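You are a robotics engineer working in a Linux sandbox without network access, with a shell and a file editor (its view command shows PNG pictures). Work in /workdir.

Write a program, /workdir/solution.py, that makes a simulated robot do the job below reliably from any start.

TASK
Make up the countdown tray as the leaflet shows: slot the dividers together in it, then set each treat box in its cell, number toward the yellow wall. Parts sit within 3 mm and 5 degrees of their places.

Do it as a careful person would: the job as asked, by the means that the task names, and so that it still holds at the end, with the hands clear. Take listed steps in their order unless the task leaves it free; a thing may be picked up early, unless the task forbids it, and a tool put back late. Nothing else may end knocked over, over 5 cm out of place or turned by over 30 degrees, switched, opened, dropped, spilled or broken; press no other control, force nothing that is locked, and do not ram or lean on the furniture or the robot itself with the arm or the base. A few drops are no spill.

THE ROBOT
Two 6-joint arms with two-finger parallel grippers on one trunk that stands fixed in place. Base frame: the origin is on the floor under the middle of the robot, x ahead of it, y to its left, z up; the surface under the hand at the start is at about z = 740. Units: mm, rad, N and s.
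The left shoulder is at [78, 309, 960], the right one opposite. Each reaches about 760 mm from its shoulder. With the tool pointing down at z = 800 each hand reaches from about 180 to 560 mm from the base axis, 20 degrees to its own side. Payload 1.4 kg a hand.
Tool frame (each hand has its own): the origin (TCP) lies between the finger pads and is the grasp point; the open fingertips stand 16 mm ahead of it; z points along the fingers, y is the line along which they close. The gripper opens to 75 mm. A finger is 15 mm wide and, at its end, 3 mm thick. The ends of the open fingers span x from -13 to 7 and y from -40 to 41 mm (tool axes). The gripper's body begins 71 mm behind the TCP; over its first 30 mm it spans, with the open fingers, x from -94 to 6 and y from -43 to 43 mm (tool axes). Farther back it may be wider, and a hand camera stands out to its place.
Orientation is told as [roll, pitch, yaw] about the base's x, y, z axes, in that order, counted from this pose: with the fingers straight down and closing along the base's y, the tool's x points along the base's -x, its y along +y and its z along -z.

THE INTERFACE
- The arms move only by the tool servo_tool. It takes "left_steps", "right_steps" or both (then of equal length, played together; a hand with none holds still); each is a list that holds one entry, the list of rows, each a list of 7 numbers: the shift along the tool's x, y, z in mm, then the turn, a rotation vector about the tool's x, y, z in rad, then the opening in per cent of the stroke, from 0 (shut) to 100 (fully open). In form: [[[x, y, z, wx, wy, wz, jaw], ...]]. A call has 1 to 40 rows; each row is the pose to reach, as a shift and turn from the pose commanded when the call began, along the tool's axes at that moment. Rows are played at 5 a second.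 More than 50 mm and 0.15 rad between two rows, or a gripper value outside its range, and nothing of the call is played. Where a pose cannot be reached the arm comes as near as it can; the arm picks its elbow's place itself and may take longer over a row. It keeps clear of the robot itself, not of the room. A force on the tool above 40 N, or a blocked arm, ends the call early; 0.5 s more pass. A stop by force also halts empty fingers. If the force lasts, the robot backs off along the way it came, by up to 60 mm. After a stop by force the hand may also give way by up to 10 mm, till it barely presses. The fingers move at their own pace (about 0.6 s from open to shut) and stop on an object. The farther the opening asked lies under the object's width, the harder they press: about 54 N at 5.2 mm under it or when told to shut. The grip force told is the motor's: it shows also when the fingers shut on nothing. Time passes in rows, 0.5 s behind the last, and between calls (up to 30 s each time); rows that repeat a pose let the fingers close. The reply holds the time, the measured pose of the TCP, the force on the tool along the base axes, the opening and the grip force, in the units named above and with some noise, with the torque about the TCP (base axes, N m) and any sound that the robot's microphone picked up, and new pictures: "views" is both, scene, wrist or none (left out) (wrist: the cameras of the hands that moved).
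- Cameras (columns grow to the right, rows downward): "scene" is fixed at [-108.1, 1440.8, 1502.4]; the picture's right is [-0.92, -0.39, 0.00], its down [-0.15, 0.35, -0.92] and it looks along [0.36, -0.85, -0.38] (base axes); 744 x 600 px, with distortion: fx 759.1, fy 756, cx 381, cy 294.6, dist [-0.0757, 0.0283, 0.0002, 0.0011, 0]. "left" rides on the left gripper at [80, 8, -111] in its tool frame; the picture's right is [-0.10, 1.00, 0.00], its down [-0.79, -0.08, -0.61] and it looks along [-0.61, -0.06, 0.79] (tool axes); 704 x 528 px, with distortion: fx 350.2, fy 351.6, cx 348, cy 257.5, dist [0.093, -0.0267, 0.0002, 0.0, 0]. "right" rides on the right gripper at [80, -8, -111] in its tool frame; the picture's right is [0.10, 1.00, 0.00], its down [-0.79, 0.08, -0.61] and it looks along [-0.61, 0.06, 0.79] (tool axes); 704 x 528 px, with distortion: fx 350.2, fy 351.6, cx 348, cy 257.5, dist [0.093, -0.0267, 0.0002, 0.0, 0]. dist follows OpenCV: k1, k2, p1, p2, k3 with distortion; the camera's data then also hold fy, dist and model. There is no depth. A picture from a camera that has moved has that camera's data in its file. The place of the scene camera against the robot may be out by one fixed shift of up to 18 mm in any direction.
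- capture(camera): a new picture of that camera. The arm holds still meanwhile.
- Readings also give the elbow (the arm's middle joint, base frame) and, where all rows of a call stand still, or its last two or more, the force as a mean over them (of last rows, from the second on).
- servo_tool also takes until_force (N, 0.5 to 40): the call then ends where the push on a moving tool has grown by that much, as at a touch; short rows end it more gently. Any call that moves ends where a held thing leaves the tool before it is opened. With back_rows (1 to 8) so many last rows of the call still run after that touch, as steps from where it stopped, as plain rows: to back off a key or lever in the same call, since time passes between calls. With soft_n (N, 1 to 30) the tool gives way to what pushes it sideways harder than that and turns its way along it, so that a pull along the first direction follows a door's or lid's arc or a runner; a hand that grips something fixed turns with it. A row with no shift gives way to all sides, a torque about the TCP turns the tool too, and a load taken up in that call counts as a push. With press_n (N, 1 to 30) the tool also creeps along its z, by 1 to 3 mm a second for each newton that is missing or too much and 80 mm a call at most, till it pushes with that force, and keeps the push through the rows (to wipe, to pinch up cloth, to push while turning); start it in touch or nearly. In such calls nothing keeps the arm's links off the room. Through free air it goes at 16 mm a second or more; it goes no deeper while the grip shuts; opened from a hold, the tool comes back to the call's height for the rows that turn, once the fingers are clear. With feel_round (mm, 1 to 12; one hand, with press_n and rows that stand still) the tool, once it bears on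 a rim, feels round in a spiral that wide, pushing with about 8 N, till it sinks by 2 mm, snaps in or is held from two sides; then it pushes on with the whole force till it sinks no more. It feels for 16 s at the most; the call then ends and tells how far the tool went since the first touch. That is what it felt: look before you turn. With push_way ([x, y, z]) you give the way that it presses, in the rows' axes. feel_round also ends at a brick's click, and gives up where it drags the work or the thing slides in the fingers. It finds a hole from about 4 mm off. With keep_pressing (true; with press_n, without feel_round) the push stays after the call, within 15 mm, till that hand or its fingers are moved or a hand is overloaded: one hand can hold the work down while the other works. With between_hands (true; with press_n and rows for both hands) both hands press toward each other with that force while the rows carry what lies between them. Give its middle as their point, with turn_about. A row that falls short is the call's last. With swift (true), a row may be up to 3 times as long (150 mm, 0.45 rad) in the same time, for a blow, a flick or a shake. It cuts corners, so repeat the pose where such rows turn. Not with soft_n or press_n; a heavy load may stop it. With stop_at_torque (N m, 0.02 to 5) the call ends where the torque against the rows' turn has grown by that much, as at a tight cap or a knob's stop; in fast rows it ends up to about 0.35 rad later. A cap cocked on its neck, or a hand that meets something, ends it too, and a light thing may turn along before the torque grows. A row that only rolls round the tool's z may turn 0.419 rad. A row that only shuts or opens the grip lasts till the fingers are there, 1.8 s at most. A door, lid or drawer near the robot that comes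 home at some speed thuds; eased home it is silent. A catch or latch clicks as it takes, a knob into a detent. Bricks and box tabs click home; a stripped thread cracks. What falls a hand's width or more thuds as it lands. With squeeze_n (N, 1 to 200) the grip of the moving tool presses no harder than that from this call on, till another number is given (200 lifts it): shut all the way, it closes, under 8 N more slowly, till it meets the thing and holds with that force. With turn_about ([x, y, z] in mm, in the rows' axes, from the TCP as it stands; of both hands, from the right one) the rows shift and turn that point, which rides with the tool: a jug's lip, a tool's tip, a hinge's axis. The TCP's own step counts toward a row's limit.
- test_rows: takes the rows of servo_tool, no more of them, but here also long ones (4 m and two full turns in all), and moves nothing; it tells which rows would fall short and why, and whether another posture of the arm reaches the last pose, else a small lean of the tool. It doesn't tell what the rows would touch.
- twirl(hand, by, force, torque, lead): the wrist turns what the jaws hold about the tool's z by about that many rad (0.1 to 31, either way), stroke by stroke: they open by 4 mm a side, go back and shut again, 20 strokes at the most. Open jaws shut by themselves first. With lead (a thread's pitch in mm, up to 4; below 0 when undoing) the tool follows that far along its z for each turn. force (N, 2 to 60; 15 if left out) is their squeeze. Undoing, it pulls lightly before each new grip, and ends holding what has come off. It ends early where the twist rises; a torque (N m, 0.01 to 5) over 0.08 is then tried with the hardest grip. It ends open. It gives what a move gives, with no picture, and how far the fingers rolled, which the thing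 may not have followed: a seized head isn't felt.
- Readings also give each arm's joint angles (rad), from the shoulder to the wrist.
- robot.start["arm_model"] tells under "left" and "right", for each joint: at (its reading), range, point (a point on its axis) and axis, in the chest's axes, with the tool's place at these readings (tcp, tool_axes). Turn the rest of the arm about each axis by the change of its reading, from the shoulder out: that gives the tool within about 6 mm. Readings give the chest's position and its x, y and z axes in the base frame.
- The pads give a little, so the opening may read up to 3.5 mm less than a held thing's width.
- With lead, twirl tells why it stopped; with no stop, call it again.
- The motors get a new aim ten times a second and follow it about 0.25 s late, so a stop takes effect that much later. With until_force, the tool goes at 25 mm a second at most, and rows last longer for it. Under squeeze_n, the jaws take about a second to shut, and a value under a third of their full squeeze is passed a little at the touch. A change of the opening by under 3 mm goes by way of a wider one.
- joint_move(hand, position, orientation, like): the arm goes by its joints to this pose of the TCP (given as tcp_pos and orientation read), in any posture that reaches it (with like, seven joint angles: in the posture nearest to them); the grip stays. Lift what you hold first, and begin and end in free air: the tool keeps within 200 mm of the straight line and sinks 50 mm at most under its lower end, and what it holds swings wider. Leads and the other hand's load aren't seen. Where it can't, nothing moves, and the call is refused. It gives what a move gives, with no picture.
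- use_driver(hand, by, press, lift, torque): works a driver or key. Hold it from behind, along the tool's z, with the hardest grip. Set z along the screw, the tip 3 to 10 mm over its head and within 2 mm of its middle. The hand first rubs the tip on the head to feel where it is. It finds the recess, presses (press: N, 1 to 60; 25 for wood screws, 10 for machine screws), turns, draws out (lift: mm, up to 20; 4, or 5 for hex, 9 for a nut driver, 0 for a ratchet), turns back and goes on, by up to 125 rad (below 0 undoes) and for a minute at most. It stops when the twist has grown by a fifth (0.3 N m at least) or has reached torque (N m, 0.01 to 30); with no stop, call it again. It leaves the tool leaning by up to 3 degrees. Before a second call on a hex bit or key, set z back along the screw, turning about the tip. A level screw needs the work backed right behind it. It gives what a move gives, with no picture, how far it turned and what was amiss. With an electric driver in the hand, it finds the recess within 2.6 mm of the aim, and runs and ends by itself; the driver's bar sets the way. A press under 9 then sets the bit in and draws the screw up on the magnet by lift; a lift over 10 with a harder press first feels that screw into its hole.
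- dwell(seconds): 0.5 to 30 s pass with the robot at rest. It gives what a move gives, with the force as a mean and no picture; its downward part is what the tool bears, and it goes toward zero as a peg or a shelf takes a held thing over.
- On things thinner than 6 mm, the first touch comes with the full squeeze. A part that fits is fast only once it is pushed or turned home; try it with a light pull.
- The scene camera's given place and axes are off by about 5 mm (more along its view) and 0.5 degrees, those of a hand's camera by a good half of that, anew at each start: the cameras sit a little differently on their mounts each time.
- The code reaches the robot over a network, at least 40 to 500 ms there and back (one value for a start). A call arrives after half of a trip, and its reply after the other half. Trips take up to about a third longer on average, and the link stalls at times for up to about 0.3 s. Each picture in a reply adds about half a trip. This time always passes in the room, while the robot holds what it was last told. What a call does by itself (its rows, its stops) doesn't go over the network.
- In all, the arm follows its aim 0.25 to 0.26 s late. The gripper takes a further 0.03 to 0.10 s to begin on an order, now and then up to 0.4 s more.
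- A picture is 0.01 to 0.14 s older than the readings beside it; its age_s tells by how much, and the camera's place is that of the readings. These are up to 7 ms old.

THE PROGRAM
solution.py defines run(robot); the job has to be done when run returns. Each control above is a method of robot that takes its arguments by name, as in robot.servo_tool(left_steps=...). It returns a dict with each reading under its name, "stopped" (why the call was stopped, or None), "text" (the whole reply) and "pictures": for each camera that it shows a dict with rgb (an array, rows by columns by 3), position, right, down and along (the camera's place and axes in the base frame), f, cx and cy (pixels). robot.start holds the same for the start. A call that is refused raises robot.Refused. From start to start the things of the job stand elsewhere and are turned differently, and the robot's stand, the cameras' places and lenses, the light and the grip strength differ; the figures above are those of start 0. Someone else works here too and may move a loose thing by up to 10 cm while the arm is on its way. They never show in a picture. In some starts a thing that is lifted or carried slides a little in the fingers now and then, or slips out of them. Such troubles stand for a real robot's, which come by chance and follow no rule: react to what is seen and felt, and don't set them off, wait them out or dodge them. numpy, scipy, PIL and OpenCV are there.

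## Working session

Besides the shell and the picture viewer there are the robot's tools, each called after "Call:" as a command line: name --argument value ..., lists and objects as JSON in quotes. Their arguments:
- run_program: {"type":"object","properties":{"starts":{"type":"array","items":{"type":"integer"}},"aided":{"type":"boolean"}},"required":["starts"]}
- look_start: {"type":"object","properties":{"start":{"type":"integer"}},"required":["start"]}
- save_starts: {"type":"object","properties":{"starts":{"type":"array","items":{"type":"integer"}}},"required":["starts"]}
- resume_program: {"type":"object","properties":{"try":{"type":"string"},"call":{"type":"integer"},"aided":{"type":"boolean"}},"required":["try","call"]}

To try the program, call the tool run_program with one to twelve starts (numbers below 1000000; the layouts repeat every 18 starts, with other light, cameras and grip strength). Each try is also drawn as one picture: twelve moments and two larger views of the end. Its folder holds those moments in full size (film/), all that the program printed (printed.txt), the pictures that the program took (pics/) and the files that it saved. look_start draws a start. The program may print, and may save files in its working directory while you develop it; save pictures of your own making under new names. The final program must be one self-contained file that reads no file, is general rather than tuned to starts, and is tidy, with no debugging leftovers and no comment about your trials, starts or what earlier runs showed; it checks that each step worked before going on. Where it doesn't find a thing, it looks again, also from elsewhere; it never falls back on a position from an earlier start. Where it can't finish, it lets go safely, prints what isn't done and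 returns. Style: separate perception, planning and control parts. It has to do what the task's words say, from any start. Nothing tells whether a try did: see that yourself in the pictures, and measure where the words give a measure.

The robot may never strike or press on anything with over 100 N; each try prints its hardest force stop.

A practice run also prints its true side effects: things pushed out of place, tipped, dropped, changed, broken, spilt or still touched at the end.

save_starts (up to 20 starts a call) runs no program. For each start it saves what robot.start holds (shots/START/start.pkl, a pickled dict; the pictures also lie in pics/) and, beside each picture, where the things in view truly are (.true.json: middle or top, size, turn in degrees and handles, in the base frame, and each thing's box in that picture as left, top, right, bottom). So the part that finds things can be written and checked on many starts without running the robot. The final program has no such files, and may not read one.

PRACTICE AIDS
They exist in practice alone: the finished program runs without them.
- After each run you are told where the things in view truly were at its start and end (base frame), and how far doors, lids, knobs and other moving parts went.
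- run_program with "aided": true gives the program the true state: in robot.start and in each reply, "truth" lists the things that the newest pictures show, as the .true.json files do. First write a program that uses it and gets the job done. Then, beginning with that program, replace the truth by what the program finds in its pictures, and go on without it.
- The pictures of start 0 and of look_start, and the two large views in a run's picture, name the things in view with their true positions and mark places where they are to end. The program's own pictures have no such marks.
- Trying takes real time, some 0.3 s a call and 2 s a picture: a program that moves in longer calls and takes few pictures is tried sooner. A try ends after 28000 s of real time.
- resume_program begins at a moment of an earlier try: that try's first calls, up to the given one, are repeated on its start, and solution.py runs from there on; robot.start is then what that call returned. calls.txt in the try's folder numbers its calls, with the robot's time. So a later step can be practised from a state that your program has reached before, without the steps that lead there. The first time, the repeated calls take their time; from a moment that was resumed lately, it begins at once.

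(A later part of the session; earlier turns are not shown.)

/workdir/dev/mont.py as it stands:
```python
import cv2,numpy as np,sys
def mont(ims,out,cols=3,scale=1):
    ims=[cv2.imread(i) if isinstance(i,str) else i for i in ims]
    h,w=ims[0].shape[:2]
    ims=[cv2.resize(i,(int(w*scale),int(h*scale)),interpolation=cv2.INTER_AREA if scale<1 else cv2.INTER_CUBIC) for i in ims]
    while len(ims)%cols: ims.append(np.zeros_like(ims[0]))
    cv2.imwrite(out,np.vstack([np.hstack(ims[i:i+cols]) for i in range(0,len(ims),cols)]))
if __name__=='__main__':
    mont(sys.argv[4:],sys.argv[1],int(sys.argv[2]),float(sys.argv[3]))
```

```bash
cd /workdir && cat src/p7*.py; cat dev/lib.py dev/extract008.py dev/t29.py dev/t26.py
```

```text
# ======================================================================================
# The task
# ======================================================================================

def far_lookout(azimuth):
    return np.array([azimuth, 0.3, 1.25, 1.33, math.pi / 2, 0])


def near_lookout(azimuth):
    return np.array([azimuth, -0.15, 1.75, 1.48, math.pi / 2, 0])


PARK = near_lookout(-0.7)
SEARCH_LOOKOUTS = [far_lookout(0.7), far_lookout(0.15), far_lookout(-0.25), far_lookout(-0.75),
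                   near_lookout(-1.0), near_lookout(-0.3), near_lookout(0.3), near_lookout(0.85)]
RIM = TRAY[1][2] - TRAY_FLOOR                        # height of the tray's rim over a seated part's underside
DIVIDER_FEET = np.array([(DIVIDER[0][0], 0, 0), (DIVIDER[1][0], 0, 0)])
DIVIDER_TILT = 5 * DEG
SIDE_TRIALS = (0.0, 0.0, 0.7, -0.7, 0.0, 1.3, -1.3, 0.0)
CELL_TRIALS = ((0, 0), (0, 0), (1.5, 0), (-1.5, 0), (0, 1.5), (0, -1.5), (0, 0))
DETOUR_COST = 2.0


def tilted_divider(inward, sideways, height, tilt):
    """A divider's pose in the frame of its seat, told by its near lower corner."""
    return shift(DIVIDER[0][0] + inward, sideways, height) @ turn(y=-tilt) @ shift(DIVIDER[1][0])


class Job:
    """Does the leaflet's steps with both arms, one arm at a time."""

    def __init__(self, robot):
        self.robot, self.scene = robot, Scene()
        self.arms = {hand: Arm(robot, hand) for hand in ("right", "left")}
        self.models = {hand: arm.model for hand, arm in self.arms.items()}
        self.busy = None                             # the arm that is not parked

    # ---- Looking ----

    def look(self, arm):
        """Take a picture, and follow the tray in it."""
        view = arm.locate(arm.capture(), self.scene.tray)
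        seated = [(part.colour, part.place) for part in self.scene.dividers if part.seated]
        fit = fit_tray(view, self.scene.tray, spread((1, 1, 0.1), (0.05, 0.05, 0.5)), seated)
        if view.on_board and fit.inliers >= 60:
            self.scene.tray = flat(view.camera @ fit.pose)
        print("   look", len(LOG.log) - 1, view.on_board, view.fit.inliers, "tray", fit.inliers, len(fit.errors), self.scene.tray[:2, 3], "%.2f" % (heading(self.scene.tray) / DEG))  # DEV
        return view

    def get_bearings(self, arm):
        """Learn the arm's camera and its place against the board."""
        arm.anchor()
        arm.learn_mount(View(self.robot.start["pictures"][arm.hand]))
        for lookout in (far_lookout(0.35), far_lookout(0.55), near_lookout(0.5), far_lookout(0.1)):
            arm.follow([lookout])
            view = arm.capture()
            arm.learn_mount(view)
            if arm.learn_board(view):
                self.scene.base = arm.model.root @ step_pose(arm.model.state[ArmModel.ROOT]) @ inverse(arm_root(arm.hand))
                return arm.locate(view, self.scene.tray)
        raise Setback(f"the {arm.hand} camera does not find the mat and the tray")

    def survey(self):
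        """Look over the whole table with both hands and note where the parts are."""
        views = []
        for arm in self.arms.values():
            views.append(self.get_bearings(arm))
            for lookout in (far_lookout(-0.4), near_lookout(0.1), PARK):
                arm.follow([lookout])
                views.append(self.look(arm))
        self.note_rack(views)
        for part in self.scene.boxes:
            fit = max(filter(None, (find_box(view, part.colour) for view in views)), key=box_fit_quality, default=None)
            part.pose = None if fit is None else fit.place
            print(part.name, fit and (part.pose[:3, 3], round(heading(part.pose) / DEG - 90), round(lean(part.pose) / DEG), "%.2f" % fit.knob_lead))  # DEV

    def note_rack(self, views):
        """Give each divider that has no pose yet the first free place of the rack that shows its colour."""
        for part in self.scene.dividers:
            taken = [other.pose[1, 3] for other in self.scene.dividers if other.pose is not None and not other.seated]
            for y in RACK:
                free = all(abs(y - other) > 10 for other in taken)
                if part.pose is None and free and any(divider_shows(view, shift(y=y), part.colour) for view in views):
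                    part.pose = shift(y=y)
            print(part.name, part.pose is not None and part.pose[:3, 3])  # DEV

    def search_views(self, around):
        """Pictures in which to seek a thing: first of the place where it was, then of the whole table."""
        if around is not None:
            for hand, pose in plan_lookouts(self.scene, self.models, around, 300)[:2]:
                arm = self.use(hand)
                self.travel(arm, pose)
                yield self.look(arm)
        for hand in sorted(self.arms, key=lambda hand: self.arms[hand] is not self.busy):
            arm = self.use(hand)
            for lookout in SEARCH_LOOKOUTS:
                self.travel(arm, arm.model.tool(lookout))
                yield self.look(arm)

    def search_box(self, part, around):
        for view in self.search_views(around):
            fit = find_box(view, part.colour)
            if fit is not None:
                part.pose = fit.place
                return
        raise Setback("it is not to be seen")

    # ---- Getting about ----

    def use(self, hand):
        """Park the other arm and give this one."""
        if self.busy not in (None, self.arms[hand]):
            self.park()
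        self.busy = self.arms[hand]
        return self.busy

    def park(self):
        if self.busy is not None:
            self.travel(self.busy, self.busy.model.tool(PARK))
            self.busy = None

    def travel(self, arm, goal, part=None, held=None, exact=False):
        """Go to a pose on a clear way, with an empty hand or holding a part."""
        balls = hand_balls(arm.hand, max(arm.gap, arm.opening))
        if part is not None:
            balls = np.vstack([balls, part_balls(part.shape, held)])
        route = plan_route(arm.model, arm.pose, goal, balls, self.scene.blocks(part))
        if route is None:
            raise Setback("no clear way")
        arm.follow(route, exact=exact)

    # ---- Dividers ----

    def take_divider(self, arm, part, move):
        """Lift a divider out of the rack; gives its pose in the tool frame."""
        arm.opening = DIVIDER_OPENING
        self.travel(arm, shift(z=35) @ part.pose @ move.grasp, exact=True)
        view = self.look(arm)
        fit = fit_divider(view, inverse(view.camera) @ part.pose, spread((2, 1, 0.3), (1, 0.2, 0.5)), part.colour)
        part.pose = flat(view.camera @ fit.pose)
        print("   rack", fit.inliers, len(fit.errors), part.pose[:3, 3])  # DEV
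        arm.glide(part.pose @ move.grasp, speed=25)
        arm.grip(0)
        if not 0.8 < arm.gap < 4.5:
            raise Setback("the fingers did not close on the divider")
        view = self.look(arm)
        fit = fit_divider(view, inverse(view.camera) @ part.pose, spread((1, 0.7, 0.2), (1, 0.2, 0.7)), part.colour)
        held = arm.model.mount @ fit.pose
        print("   held", fit.inliers, len(fit.errors), pose_step(move.grasp @ held) * [1, 1, 1, 57, 57, 57])  # DEV
        arm.glide(shift(z=18) @ part.pose @ inverse(held), speed=25)
        return held

    def recheck_divider(self, arm, part, held):
        """Look at the tray and at the divider in the fingers; gives its pose in the tool frame."""
        view = self.look(arm)
        fit = fit_divider(view, inverse(arm.model.mount) @ held, spread((0.7, 0.1, 0.3), (0.1, 0.2, 0.1)), part.colour)
        print("   recheck", fit.inliers, len(fit.errors), pose_step(inverse(held) @ arm.model.mount @ fit.pose) * [1, 1, 1, 57, 57, 57])  # DEV
        return arm.model.mount @ fit.pose

    def slot_divider(self, arm, part, held, flip):
        """Dip the near end into its groove, slide it against the wall, lower the far end, and push it home."""
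        def seat():
            return self.scene.tray @ part.place @ turn(z=flip)

        def tool_at(*where):
            return seat() @ tilted_divider(*where) @ inverse(held)

        def feet():
            print("      feet", apply(inverse(seat()) @ arm.pose @ held, DIVIDER_FEET).ravel())  # DEV
            return apply(inverse(seat()) @ arm.pose @ held, DIVIDER_FEET)

        self.travel(arm, tool_at(1, 0, RIM + 10, DIVIDER_TILT), part, held, exact=True)
        for sideways in SIDE_TRIALS:
            held = self.recheck_divider(arm, part, held)
            arm.settle(tool_at(1, sideways, RIM + 3.5, DIVIDER_TILT), apply(held, DIVIDER_FEET), 0.7)
            feet()  # DEV
            arm.glide(tool_at(1, sideways, RIM - 8, DIVIDER_TILT))
            if feet()[0, 2] < RIM - 4:
                for _ in range(3):
                    arm.glide(tool_at(-1.3, sideways, RIM - 8, 0.85 * DIVIDER_TILT))
                    near, far = feet()
                    if near[0] < DIVIDER[0][0] + 0.3 and abs(far[1] - sideways) < 0.7:
                        break
                arm.glide(tool_at(-1.3, sideways, RIM - 8, 0.5 * DEG))
                if feet()[1, 2] < RIM - 3.5:
                    arm.glide(tool_at(0, 0, -2.5, 0))
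                    if feet()[:, 2].max() < 2:
                        print("   SEATED")  # DEV
                        return held
            print("   MISSED")  # DEV
            self.look(arm); feet()  # DEV
            arm.glide(shift(z=RIM + 6 - feet()[:, 2].min()) @ arm.pose, speed=25)
        raise Setback("the divider does not enter its grooves")

    def place_divider(self, part):
        move = plan_divider(self.scene, self.models, part)
        arm = self.use(move.hand)
        held = self.take_divider(arm, part, move)
        held = self.slot_divider(arm, part, held, move.flip)
        arm.grip(10)
        arm.go(shift(z=30) @ arm.pose, speed=60)
        part.seated = True
        self.look(arm)

    # ---- Treat boxes ----

    def reach_box(self, part, detour_cost):
        """Bring the better hand close to a box, seen from there; gives the arm and the move."""
        for _ in range(5):
            move = plan_box(self.scene, self.models, part, detour_cost)
            if move is None:
                raise Setback("it is out of reach")
            print("  plan", move.hand, "%.1f" % move.cost, "pitch", round(math.asin(-move.grasp[2, 0]) / DEG), move.goal is not None and move.goal[:2, 3])  # DEV
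            arm = self.use(move.hand)
            arm.opening = KNOB_OPENING
            self.travel(arm, backed_off(part.pose @ move.grasp))
            view = self.look(arm)
            fit = refit_box(view, part.pose, part.colour)
            print("   box shown %.2f sup %.2f col %.2f knob %.2f lead %.2f" % (fit.shown, fit.support, fit.colour, fit.knob, fit.knob_lead), pose_step(inverse(part.pose) @ fit.place) * [1, 1, 1, 57, 57, 57])  # DEV
            fit = fit if box_fit_is_good(fit) and fit.support > 0.85 else find_box(view, part.colour)
            if fit is None:
                self.search_box(part, part.pose[:3, 3])
                continue
            change, part.pose = pose_step(inverse(part.pose) @ fit.place), fit.place
            if np.linalg.norm(change[:3]) < 10 and np.linalg.norm(change[3:]) < 9 * DEG:
                return arm, move
        raise Setback("it does not stay where it was seen")

    def take_box(self, arm, part, move):
        arm.glide(part.pose @ move.grasp, speed=45)
        print("   at knob", pose_step(inverse(part.pose @ move.grasp) @ arm.pose) * [1, 1, 1, 57, 57, 57])  # DEV
        held = inverse(arm.pose) @ part.pose
        held[1, 3] -= apply(held, (KNOB_X, 0, 50))[1]
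        arm.grip(0)
        print("   gap", arm.gap)  # DEV
        if not 9 < arm.gap < 17:
            raise Setback("the fingers did not close on the knob")
        return held

    def recheck_box(self, arm, part, held):
        """Look at the tray and at the box in the fingers; gives its pose in the tool frame."""
        view = self.look(arm)
        fit = fit_box(view, inverse(arm.model.mount) @ held, spread(1.5, (2, 2, 3)), part.colour)
        print("   held shown %.2f sup %.2f col %.2f" % (fit.shown, fit.support, fit.colour), pose_step(inverse(held) @ arm.model.mount @ fit.pose) * [1, 1, 1, 57, 57, 57], np.sqrt(np.diag(fit.covariance)) * [1, 1, 1, 57, 57, 57])  # DEV
        return arm.model.mount @ fit.pose

    def seat_box(self, arm, part, held):
        """Lower a box into its cell; if it lands on an edge, lift it and aim anew."""
        def tool_at(offset, height):
            return self.scene.tray @ part.place @ shift(*offset, height) @ inverse(held)

        def height():
            print("      box", pose_step(inverse(self.scene.tray @ part.place) @ arm.pose @ held) * [1, 1, 1, 57, 57, 57])  # DEV
            return apply(inverse(self.scene.tray @ part.place) @ arm.pose @ held, corners(BOX[0], (*BOX[1][:2], 0)))[:, 2].mean()

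        self.travel(arm, tool_at((0, 0), BOX[1][2] + 9), part, held, exact=True)
        for offset in CELL_TRIALS:
            held = self.recheck_box(arm, part, held)
            arm.glide(tool_at(offset, RIM + 8), tool_at(offset, RIM - 7), speed=20)
            if height() < RIM - 3.5:
                arm.glide(tool_at((0, 0), -1.5), speed=25)
                if height() < 2:
                    return
            print("   MISSED")  # DEV
            arm.glide(shift(z=BOX[1][2] + 7 - height()) @ arm.pose, speed=30)
        raise Setback("it does not enter its cell")

    def set_box_down(self, arm, part, held, spot):
        self.travel(arm, shift(z=15) @ spot @ inverse(held), part, held)
        arm.glide(shift(z=-2.5) @ spot @ inverse(held), speed=25)
        part.pose = resting(*(arm.pose @ held)[:2, 3], heading(arm.pose @ held))[0]
        self.let_go(arm, KNOB_OPENING)

    def let_go(self, arm, opening):
        arm.grip(opening)
        arm.go(backed_off(arm.pose), speed=90)

    def place_box(self, part):
        if part.pose is None:
            self.search_box(part, None)
        for detours in range(4):
            arm, move = self.reach_box(part, DETOUR_COST * 2 ** detours)
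            held = self.take_box(arm, part, move)
            if move.goal is None:
                self.seat_box(arm, part, held)
                self.let_go(arm, KNOB_OPENING)
                part.seated = True
                view = self.look(arm)
                fit = fit_box(view, inverse(view.camera) @ self.scene.tray @ part.place, spread((2, 2, 2), (2, 2, 3)), part.colour)  # DEV
                print("   PLACED shown %.2f sup %.2f col %.2f" % (fit.shown, fit.support, fit.colour), pose_step(inverse(self.scene.tray @ part.place) @ view.camera @ fit.pose) * [1, 1, 1, 57, 57, 57])  # DEV
                return
            self.set_box_down(arm, part, held, move.goal)
        raise Setback("no grasp leads to its cell")


def run(robot):
    job = Job(robot)
    job.survey()
    for part in job.scene.dividers + job.scene.boxes:
        for attempt in range(2):
            print(part.name, "t", LOG.now())
            try:
                (job.place_box if part.shape is BOX else job.place_divider)(part)
                break
            except Setback as setback:
                print("SETBACK", setback)
                job.look(job.busy)
                job.let_go(job.busy, KNOB_OPENING)
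                job.look(job.busy)
                for _ in zip(range(2), job.search_views(job.busy.pose[:3, 3] * (1, 1, 0))):
                    pass
        else:
            break
    job.park()
import glob,pickle,sys,json
sys.path.insert(0,'/workdir/dev')
from mont import mont
for _f in sorted(glob.glob('/workdir/src/p*.py')): exec(compile(open(_f).read(),_f,'exec'))
np.set_printoptions(precision=2,suppress=True,linewidth=200)
class Fake:
    def __init__(s,start): s.start=start
def truth(s):
    T={}
    for c in ['scene','right','left']:
        for t in json.load(open(f'/workdir/shots/{s}/pics/000_{c}.true.json'))['things']: T.setdefault(t['name'],t)
    d=min([t for c in ['scene','right','left'] for t in json.load(open(f'/workdir/shots/{s}/pics/000_{c}.true.json'))['things'] if 'divider' in t['name']],key=lambda t:t['centre'][1])
    T['tray']=(d['centre'][0],d['centre'][1]-125)
    return T
def bgr(v): return v.rgb[...,::-1].astype(np.uint8).copy()
def dots(im,uv,col,r=1):
    for p in uv: cv2.circle(im,tuple(np.round(p).astype(int)),r,col,-1)
def load_views():
    V=[]
    for o in pickle.load(open('/workdir/dev/views.pkl','rb')):
        v=View(o['pic']);v.__dict__.update({k:x for k,x in o.items() if k!='pic'});v.hidden=hand_mask(v,v.h,v.gap,v.mount,3);v.on_board=True;g=mat_grey(fit_board(v,v.camera,spread(.5,.1),np.eye(4)));v.palette=Palette(g if g is not None else np.full(3,v.level/3.1));V.append(v)
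    return V
def run_views(run,regrey=False):
    V={}
    for i,o in pickle.load(open(glob.glob('/workdir/runs/%s*'%run)[0]+'/views.pkl','rb')).items():
        v=View(o['pic']);v.__dict__.update({k:x for k,x in o.items() if k!='pic'});v.i=i;v.hidden=hand_mask(v,v.h,v.gap,v.mount,3);g=mat_grey(fit_board(v,v.camera,spread(.5,.1),v.tray)) if regrey else None;v.palette=Palette(v.grey if g is None else g);V[i]=v
    return V
def zoom(v,box,sc,fits=(),blocks=(),gamma=0.7):
    x0,y0,x1,y1=box;im=(255*(v.rgb[y0:y1,x0:x1,::-1]/255.)**gamma).astype(np.uint8);im=cv2.resize(im,None,fx=sc,fy=sc,interpolation=cv2.INTER_CUBIC)
    P=lambda uv:(uv-[x0-.5,y0-.5])*sc
    for f in fits:
        dots(im,P(f.matches[:,5:7])[np.abs(f.errors)<.8],(0,255,0));dots(im,P(f.matches[:,5:7])[np.abs(f.errors)>=.8],(0,0,255))
    for pose,b,col in blocks:
        for fs in (1,2): dots(im,P(v.project(apply(pose,block_edges(inverse(pose)[:3,3],b,1.0,fs,0)[0]))),col,0)
    return im
import pickle,sys,io,contextlib,numpy as np,copy
src=open('/workdir/dev/sol008.py').read().split('# ---- DEV ONLY')[0]
exec(src)
class Replay:
    class Refused(Exception): pass
    def __init__(s,L): s.L=L;s.start=L[0][2];s.log=[L[0]]
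    def now(s): return 0
    def __getattr__(s,n):
        def f(**k):
            e=s.L[len(s.log)];assert e[0]==n,(len(s.log),e[0],n);s.log.append(e);return e[2]
        return f
_look=Job.look;_fd=fit_divider;_fb=fit_box
def look(self,arm):
    v=_look(self,arm);i=len(LOG.log)-1
    OUT[i]=dict(pic=LOG.log[-1][2]['pictures'][arm.hand],h=arm.hand,gap=arm.gap,mount=arm.model.mount,camera=v.camera,grey=v.palette.grey,tray=self.scene.tray,tool=arm.pose,on_board=v.on_board,fits=[],caller=sys._getframe(1).f_code.co_name,model=copy.deepcopy(arm.model.__dict__),joints=arm.joints)
    return v
Job.look=look
def wrapfit(f):
    def g(view,expected,cov,colour,*a):
        r=f(view,expected,cov,colour,*a);i=len(LOG.log)-1
        if i in OUT: OUT[i]['fits'].append(dict(expected=expected,cov=cov,colour=colour,pose=r.pose,caller=sys._getframe(1).f_code.co_name))
        return r
    return g
fit_divider=wrapfit(_fd);fit_box=wrapfit(_fb)
for s in sys.argv[1:]:
    L=pickle.load(open(f'/workdir/runs/008_start{s}/log.pkl','rb'));LOG=Replay(L);OUT={}
    with contextlib.redirect_stdout(io.StringIO()):
        try: run(LOG)
        except Exception as e: print('ERR',repr(e),file=sys.stderr)
    print(s,len(LOG.log),len(L));pickle.dump(OUT,open(f'/workdir/runs/008_start{s}/views.pkl','wb'))
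exec(open('/workdir/dev/t26.py').read().split("if __name__")[0])
sc,models=learnt('008_start38',2,19);m=plan_divider(sc,models,sc.dividers[0]);print(m.hand,m.cost,pit(m.grasp),apply(m.grasp,(0,0,FINGER_REACH)))
sc,models=learnt('008_start43',7);p=[b for b in sc.boxes if b.colour=='purple'][0]
for d in sc.dividers+sc.boxes[:5]: d.seated=True
for x in (185.7,190,195,200):
  for ln in (0,10):
    p.pose=shift(x,-379,-.5)@turn(y=ln*DEG)@turn(z=40*DEG);m=plan_box(sc,models,p,2);print(x,ln,m and (m.hand,m.cost,pit(m.grasp),m.goal is not None))
exec(open('/workdir/dev/t21.py').read().split("if __name__")[0])
def learnt(run,s,upto=10**9):
    sc,models,tr=setup(s)
    for i,o in pickle.load(open('/workdir/runs/%s/views.pkl'%run,'rb')).items():
        if i<=upto: models[o['h']].__dict__.update(o['model'])
    return sc,models
if __name__=='__main__':
  sc,models=learnt('008_start38',2,19);p=sc.dividers[0];md=models['left'];blocks=sc.blocks(p)
  print(md.state[6:11]/DEG)
  for o in (-42,-15,-10,0):
    for pt in (25,30,35,40,45,50):
        g=divider_grasp(o,pt*DEG);P=sc.tray@p.place@turn(z=math.pi)@g
        print(o,pt,md.joints_for(P),'%.2f'%posture_cost(md,P),clearance([P,p.pose@g],hand_balls('left',10),blocks),working_costs(md,[P,p.pose@g],10,blocks))
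  sc,models=learnt('008_start43',7);p=[b for b in sc.boxes if b.colour=='purple'][0];md=models['right'];print(p.pose[:3,3],md.state[6:11]/DEG)
  for pt in (40,48,56,64,72):
    P=shift(*apply(p.pose,(KNOB_X,0,0)))@shift(-KNOB_X)@knob_grasp(0,pt*DEG)
    print(pt,md.joints_for(P),'%.2f'%posture_cost(md,P),clearance([P,backed_off(P)],hand_balls('right',32),sc.blocks(p)))
```

```bash
cd /workdir && cat dev/t21.py; head -c 3000 runs/008_start41/printed.txt; ls runs; ls runs/008_start41 | head -20
```

```text
exec(open('/workdir/dev/lib.py').read())
import time
def setup(s):
    T=truth(s);tr=T['tray'];sc=Scene();sc.base=shift(-tr[0],-tr[1],-746)
    models={}
    for h in SIDE:
        m=ArmModel(h,np.eye(4));m.root=shift(-tr[0],-tr[1])@m.root;m.state[4]=0;models[h]=m
    for p,y in zip(sc.dividers,(125,209,167,251)): p.pose=shift(y=y)
    for p in sc.boxes:
        t=T.get(p.name)
        if t: p.pose=shift(t['centre'][0]-tr[0],t['centre'][1]-tr[1],t['foot_top_z'][0]-746+(2 if t['tilt'] else 0))@turn(z=(t['yaw']+90)*DEG)
    return sc,models,tr
def pit(g): return round(math.asin(np.clip(-g[2,0],-1,1))/DEG)
if __name__=='__main__':
  for s in map(int,sys.argv[1:]):
    sc,models,tr=setup(s);t0=time.time();out=[]
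    for p in sc.dividers:
        m=plan_divider(sc,models,p)
        if m is None: out.append('NONE');continue
        G=sc.tray@p.place@turn(z=m.flip);md=models[m.hand]
        r=plan_route(md,shift(z=15)@p.pose@m.grasp,shift(z=40)@G@m.grasp,np.vstack([hand_balls(m.hand,3),part_balls(DIVIDER,inverse(m.grasp))]),sc.blocks(p))
        out.append('%s%.1f p%d o%d h%s'%(m.hand[0],m.cost,pit(m.grasp),round(apply(m.grasp,(0,0,16))[0]),r and round((md.tool(r[len(r)//2])@inverse(m.grasp))[2,3])));p.seated=True
    print(s,tr,out);out=[]
    for p in sc.boxes:
        if p.pose is None: p.seated=True;continue
        o=p.colour
        for k in range(4):
            m=plan_box(sc,models,p,2.0+2*k)
            if m is None: o+=' NONE';break
            G=sc.tray@p.place if m.goal is None else m.goal;md=models[m.hand]
            r=plan_route(md,shift(z=15)@p.pose@m.grasp,shift(z=40)@G@m.grasp,np.vstack([hand_balls(m.hand,14),part_balls(BOX,inverse(m.grasp))]),sc.blocks(p))
            o+=' %s%.1f p%d h%s'%(m.hand[0],m.cost,pit(m.grasp),r and round((md.tool(r[len(r)//2])@inverse(m.grasp))[2,3]))
            if m.goal is None: break
            p.pose=m.goal;o+=' >'
        p.seated=True;out.append(o)
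    print('   ',' | '.join(out),round(time.time()-t0,1))
   look 5 True 373 tray 0 0 [0. 0.] 0.00
   look 7 True 427 tray 163 165 [0.26 0.6 ] -0.03
   look 9 True 285 tray 0 0 [0.26 0.6 ] -0.03
   look 14 True 730 tray 158 159 [-0.29  0.31] -0.11
   look 16 True 393 tray 196 204 [0.07 0.11] -0.06
   look 18 True 351 tray 115 118 [-0.22  0.34] -0.15
black divider [  0. 125.   0.]
black divider [  0. 209.   0.]
purple divider [  0. 167.   0.]
purple divider [  0. 251.   0.]
green treat box (array([ -89.78, -502.12,   -5.89]), -136, 0, '0.80')
white treat box (array([  1.5 , 408.33,  -5.94]), -116, 0, '1.66')
orange treat box (array([   9.75, -207.34,    0.11]), -10, 0, '1.39')
red treat box (array([ -52.9 , -129.69,    0.05]), -7, 0, '1.85')
yellow treat box (array([-81.09, 357.87,  -1.78]), -138, 10, '0.99')
purple treat box (array([  32.83, -315.96,    0.1 ]), 7, 0, '2.01')
black treat box (array([ 107.89, -140.12,    0.  ]), 76, 0, '2.82')
pink treat box (array([135.52,  61.15,   0.03]), -80, 0, '1.68')
teal treat box (array([ 180.23, -357.88,   -0.87]), -56, 1, '0.83')
black divider t 21.1
   look 20 True 574 tray 156 167 [-0.23  0.27] -0.08
   rack 104 120 [ -0.23 125.17   0.  ]
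   look 23 True 402 tray 155 167 [0.05 0.29] -0.21
   held 63 66 [ 0.2   0.24 -1.49  0.37  0.11 -0.04]
   look 26 True 313 tray 197 200 [0.01 0.18] 0.02
   recheck 66 66 [ 0.05 -0.03 -0.02 -0.06 -0.02 -0.01]
      settle 0.98 [ 0.79 -0.13  1.34] [ 0.5  -2.27  3.04 -3.02  1.37 -0.23]
      settle 1.35 [0.8  0.16 2.46] [ 0.62  0.22  2.1  -2.12  0.71 -0.81]
      settle 1.27 [-0.65 -0.39 -2.29] [ 0.6  -1.56  1.82 -1.88  2.12  0.14]
      settle 1.16 [ 0.66 -0.6   1.93] [-0.1  -0.92  3.63 -2.69  0.8  -0.97]
      feet [-78.97   0.75  33.56  81.44   0.87  47.28]
      feet [-78.53  -1.    19.41  81.91  -1.23  32.77]
      feet [-81.15   0.07  21.17  79.42   0.1   32.95]
      feet [-81.7    0.23  20.63  79.29   0.32  22.33]
      feet [-80.7   -0.35   0.07  80.3   -0.52  -0.39]
   SEATED
   look 37 True 282 tray 184 192 [0.29 0.27] -0.05
black divider t 74.0
   look 39 True 728 tray 167 168 [0.27 0.34] -0.03
   rack 91 102 [ -0.09 209.13   0.  ]
   look 42 True 615 tray 118 124 [0.26 0.22] 0.03
   held 50 57 [ 0.06  0.13 -0.27  0.21 -0.09 -0.04]
   look 45 True 397 tray 262 265 [0.26 0.42] -0.04
   recheck 58 58 [-0.   -0.02 -0.01 -0.04 -0.01 -0.  ]
      settle 0.56 [-0.14 -0.46 -0.48] [-1.32 -1.13 -1.42  0.63  0.37 -1.37]
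      feet [-79.     0.11  30.94  81.37  -0.25  45.15]
      feet [-79.25   0.23  21.09  81.12  -0.12  35.3 ]
      feet [-80.55  -0.35  18.68  79.97  -0.52  31.09]
      feet [-81.84   0.29  22.84  79.13   0.67  25.97]
   MISSED
   look 50 True 265 tray 256 259 [0.4  0.57] -0.15
      feet [-82.01   0.5   23.3   78.95   1.4   26.55]
      feet [-82.01   0.5   23.3   78.95   1.4   26.55]
   look 52 True 336 tray 260 264 [0.47 0.66] -0.15
   recheck 59 59 [-0.   -0.02 -0.   -0.03 -0.   -0.  ]
      settle 0.97 [-0.37 -0.77 -1.01] [-2.16 -2.21 -1.    0.86 -0.43 -1.67]
      settle 1.43 [1.06 0.44 0.82] [-1.18 -2002_start9
003_start15
004_start12
005_start20
006_start33
007_start19
007_start36
008_start38
008_start39
008_start41
008_start43
008_start48
008_start51
calls.txt
film
film.png
log.pkl
pics
printed.txt
solution.py
views.pkl
```

View /workdir/runs/008_start41/film.png

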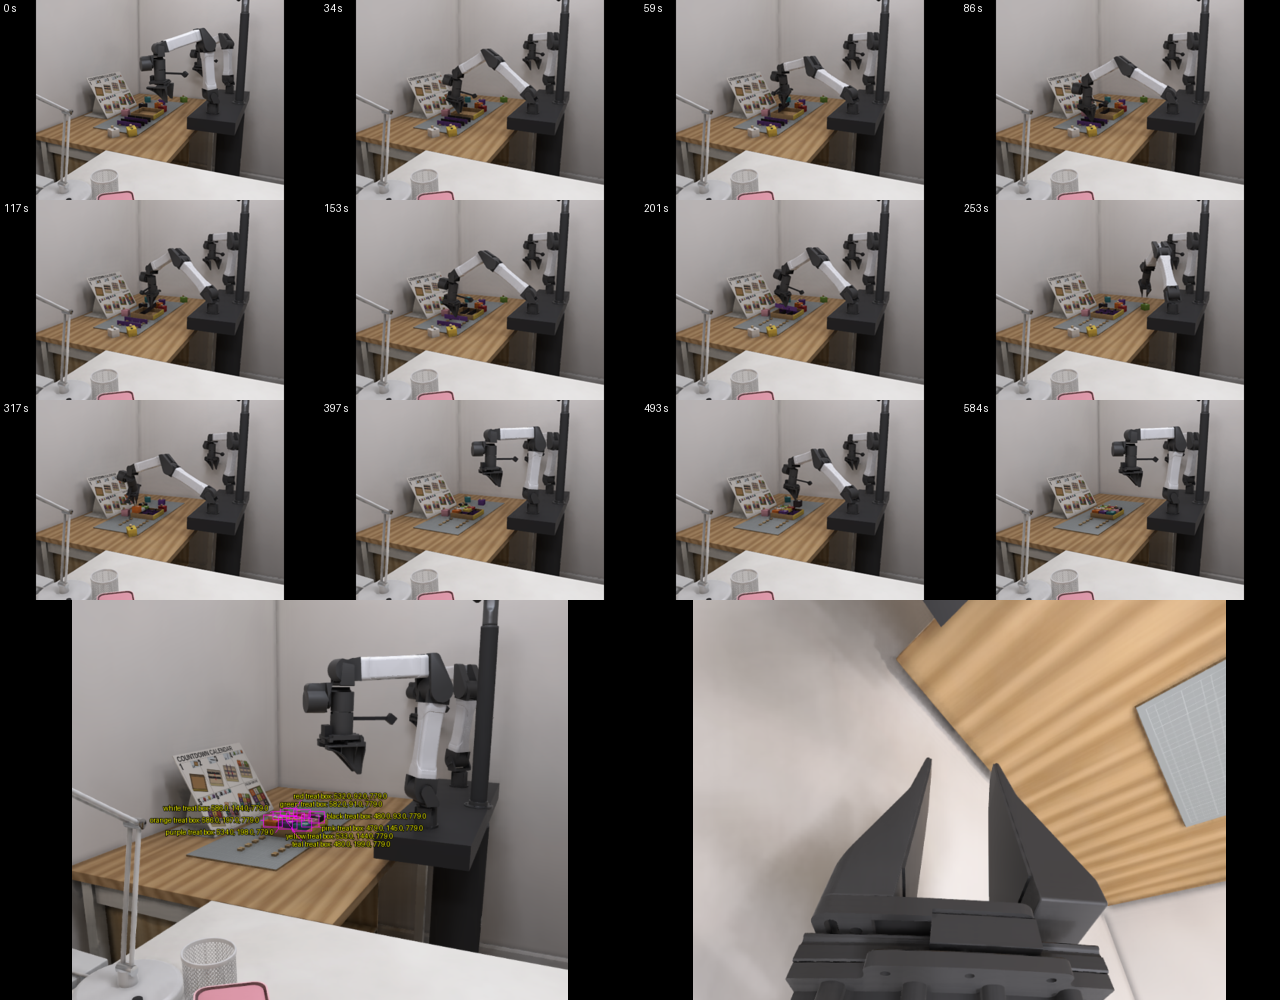

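```bash
cd /workdir && grep -n -A40 "^orange treat box t" runs/008_start48/printed.txt | cut -c1-220 | head -70; tail -30 runs/008_start48/calls.txt | cut -c1-200
```

```text
116:orange treat box t 256.1
117-  plan right 3.6 pitch 16 [-165.02  -35.06]
118-   look 119 True 306 tray 0 0 [0.16 0.25] -0.04
119-   box shown 1.00 sup 1.39 col 1.00 knob 1.00 lead 1.86 [-1.64  1.81  2.5   0.36  3.81 -2.4 ]
120-   at knob [ 0.11  2.28 -2.51 -0.23  0.06 -0.24]
121-   gap 13.2
122-   [call 122] stopped in row 9 (right hand): the held thing left the tool; the commanded pose is now the measured one []
123-SETBACK the right arm stopped short: stopped in row 9 (right hand): the held thing left the tool; the commanded pose is now the measured one
124-   look 124 True 535 tray 0 0 [0.16 0.25] -0.04
125-   look 127 True 596 tray 0 0 [0.16 0.25] -0.04
126-   look 129 True 968 tray 29 34 [0.16 0.25] -0.04
127-   look 131 True 786 tray 0 0 [0.16 0.25] -0.04
128:orange treat box t 281.8
129-  plan right 3.6 pitch 16 [-165.02  -35.06]
130-   look 133 True 269 tray 0 0 [0.16 0.25] -0.04
131-   box shown 1.00 sup 0.20 col 0.47 knob 0.19 lead 0.09 [ 2.57  4.75 -3.58  1.43  0.99 92.6 ]
132-  plan right 3.5 pitch 16 [-165.02  -35.06]
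133-   look 135 True 333 tray 0 0 [0.16 0.25] -0.04
134-   box shown 1.00 sup 1.05 col 1.00 knob 1.00 lead 1.57 [ 0.09  0.1   0.07 -0.12 -0.08  0.39]
135-   at knob [ 0.3   0.35 -0.45 -0.11 -0.09  0.04]
136-   gap 13.3
137-   [call 138] stopped in row 8 (right hand): the held thing left the tool; the commanded pose is now the measured one []
138-SETBACK the right arm stopped short: stopped in row 8 (right hand): the held thing left the tool; the commanded pose is now the measured one
139-   look 140 True 486 tray 0 0 [0.16 0.25] -0.04
140-   look 143 True 530 tray 0 0 [0.16 0.25] -0.04
141-   look 145 True 939 tray 27 37 [0.16 0.25] -0.04
142-   look 147 True 783 tray 0 0 [0.16 0.25] -0.04
143-real 467 cpu 19 calls 149 pics 41
119 265.3 s capture
120 268.8 s servo_tool
121 269.9 s servo_tool
122 272.4 s servo_tool
123 273.3 s joint_move
124 273.4 s capture
125 274.6 s servo_tool
126 276.1 s servo_tool
127 276.2 s capture
128 278.5 s servo_tool
129 278.7 s capture
130 281.8 s servo_tool
131 281.9 s capture
132 285.1 s servo_tool
133 285.3 s capture
134 288.4 s servo_tool
135 288.6 s capture
136 292.2 s servo_tool
137 293.3 s servo_tool
138 295.6 s servo_tool
139 296.4 s joint_move
140 296.6 s capture
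141 297.8 s servo_tool
142 299.2 s servo_tool
143 299.5 s capture
144 302.4 s servo_tool
145 302.5 s capture
146 305.6 s servo_tool
147 305.7 s capture
148 309.1 s servo_tool
```

```bash
cd /workdir && sed -i 's/^np.set_printoptions/def dbg(*a): pass\nnp.set_printoptions/' dev/lib.py && python - <<'E'
import re
s=open('/workdir/dev/t29.py').read().replace('.split("if __name__")[0]','.split("\\nif __name__==")[0]')
open('/workdir/dev/t29.py','w').write(s)
s=open('/workdir/dev/t26.py').read().replace('.split("if __name__")[0]','.split("\\nif __name__==")[0]')
open('/workdir/dev/t26.py','w').write(s)
E
python dev/t29.py
```

```text
left 3.4205037787060992 38 [-10.     0.    15.87]
185.7 0 ('right', np.float64(3.915626295877459), 48, True)
185.7 10 ('right', np.float64(4.3258837654283795), 61, True)
190 0 ('right', np.float64(3.9863382027035574), 48, True)
190 10 ('right', np.float64(4.3725246234131365), 61, True)
195 0 ('right', np.float64(4.035537135012811), 56, True)
195 10 ('right', np.float64(4.476643111762237), 61, True)
200 0 ('right', np.float64(4.051428087854303), 56, True)
200 10 ('right', np.float64(4.820374752852402), 61, True)
```

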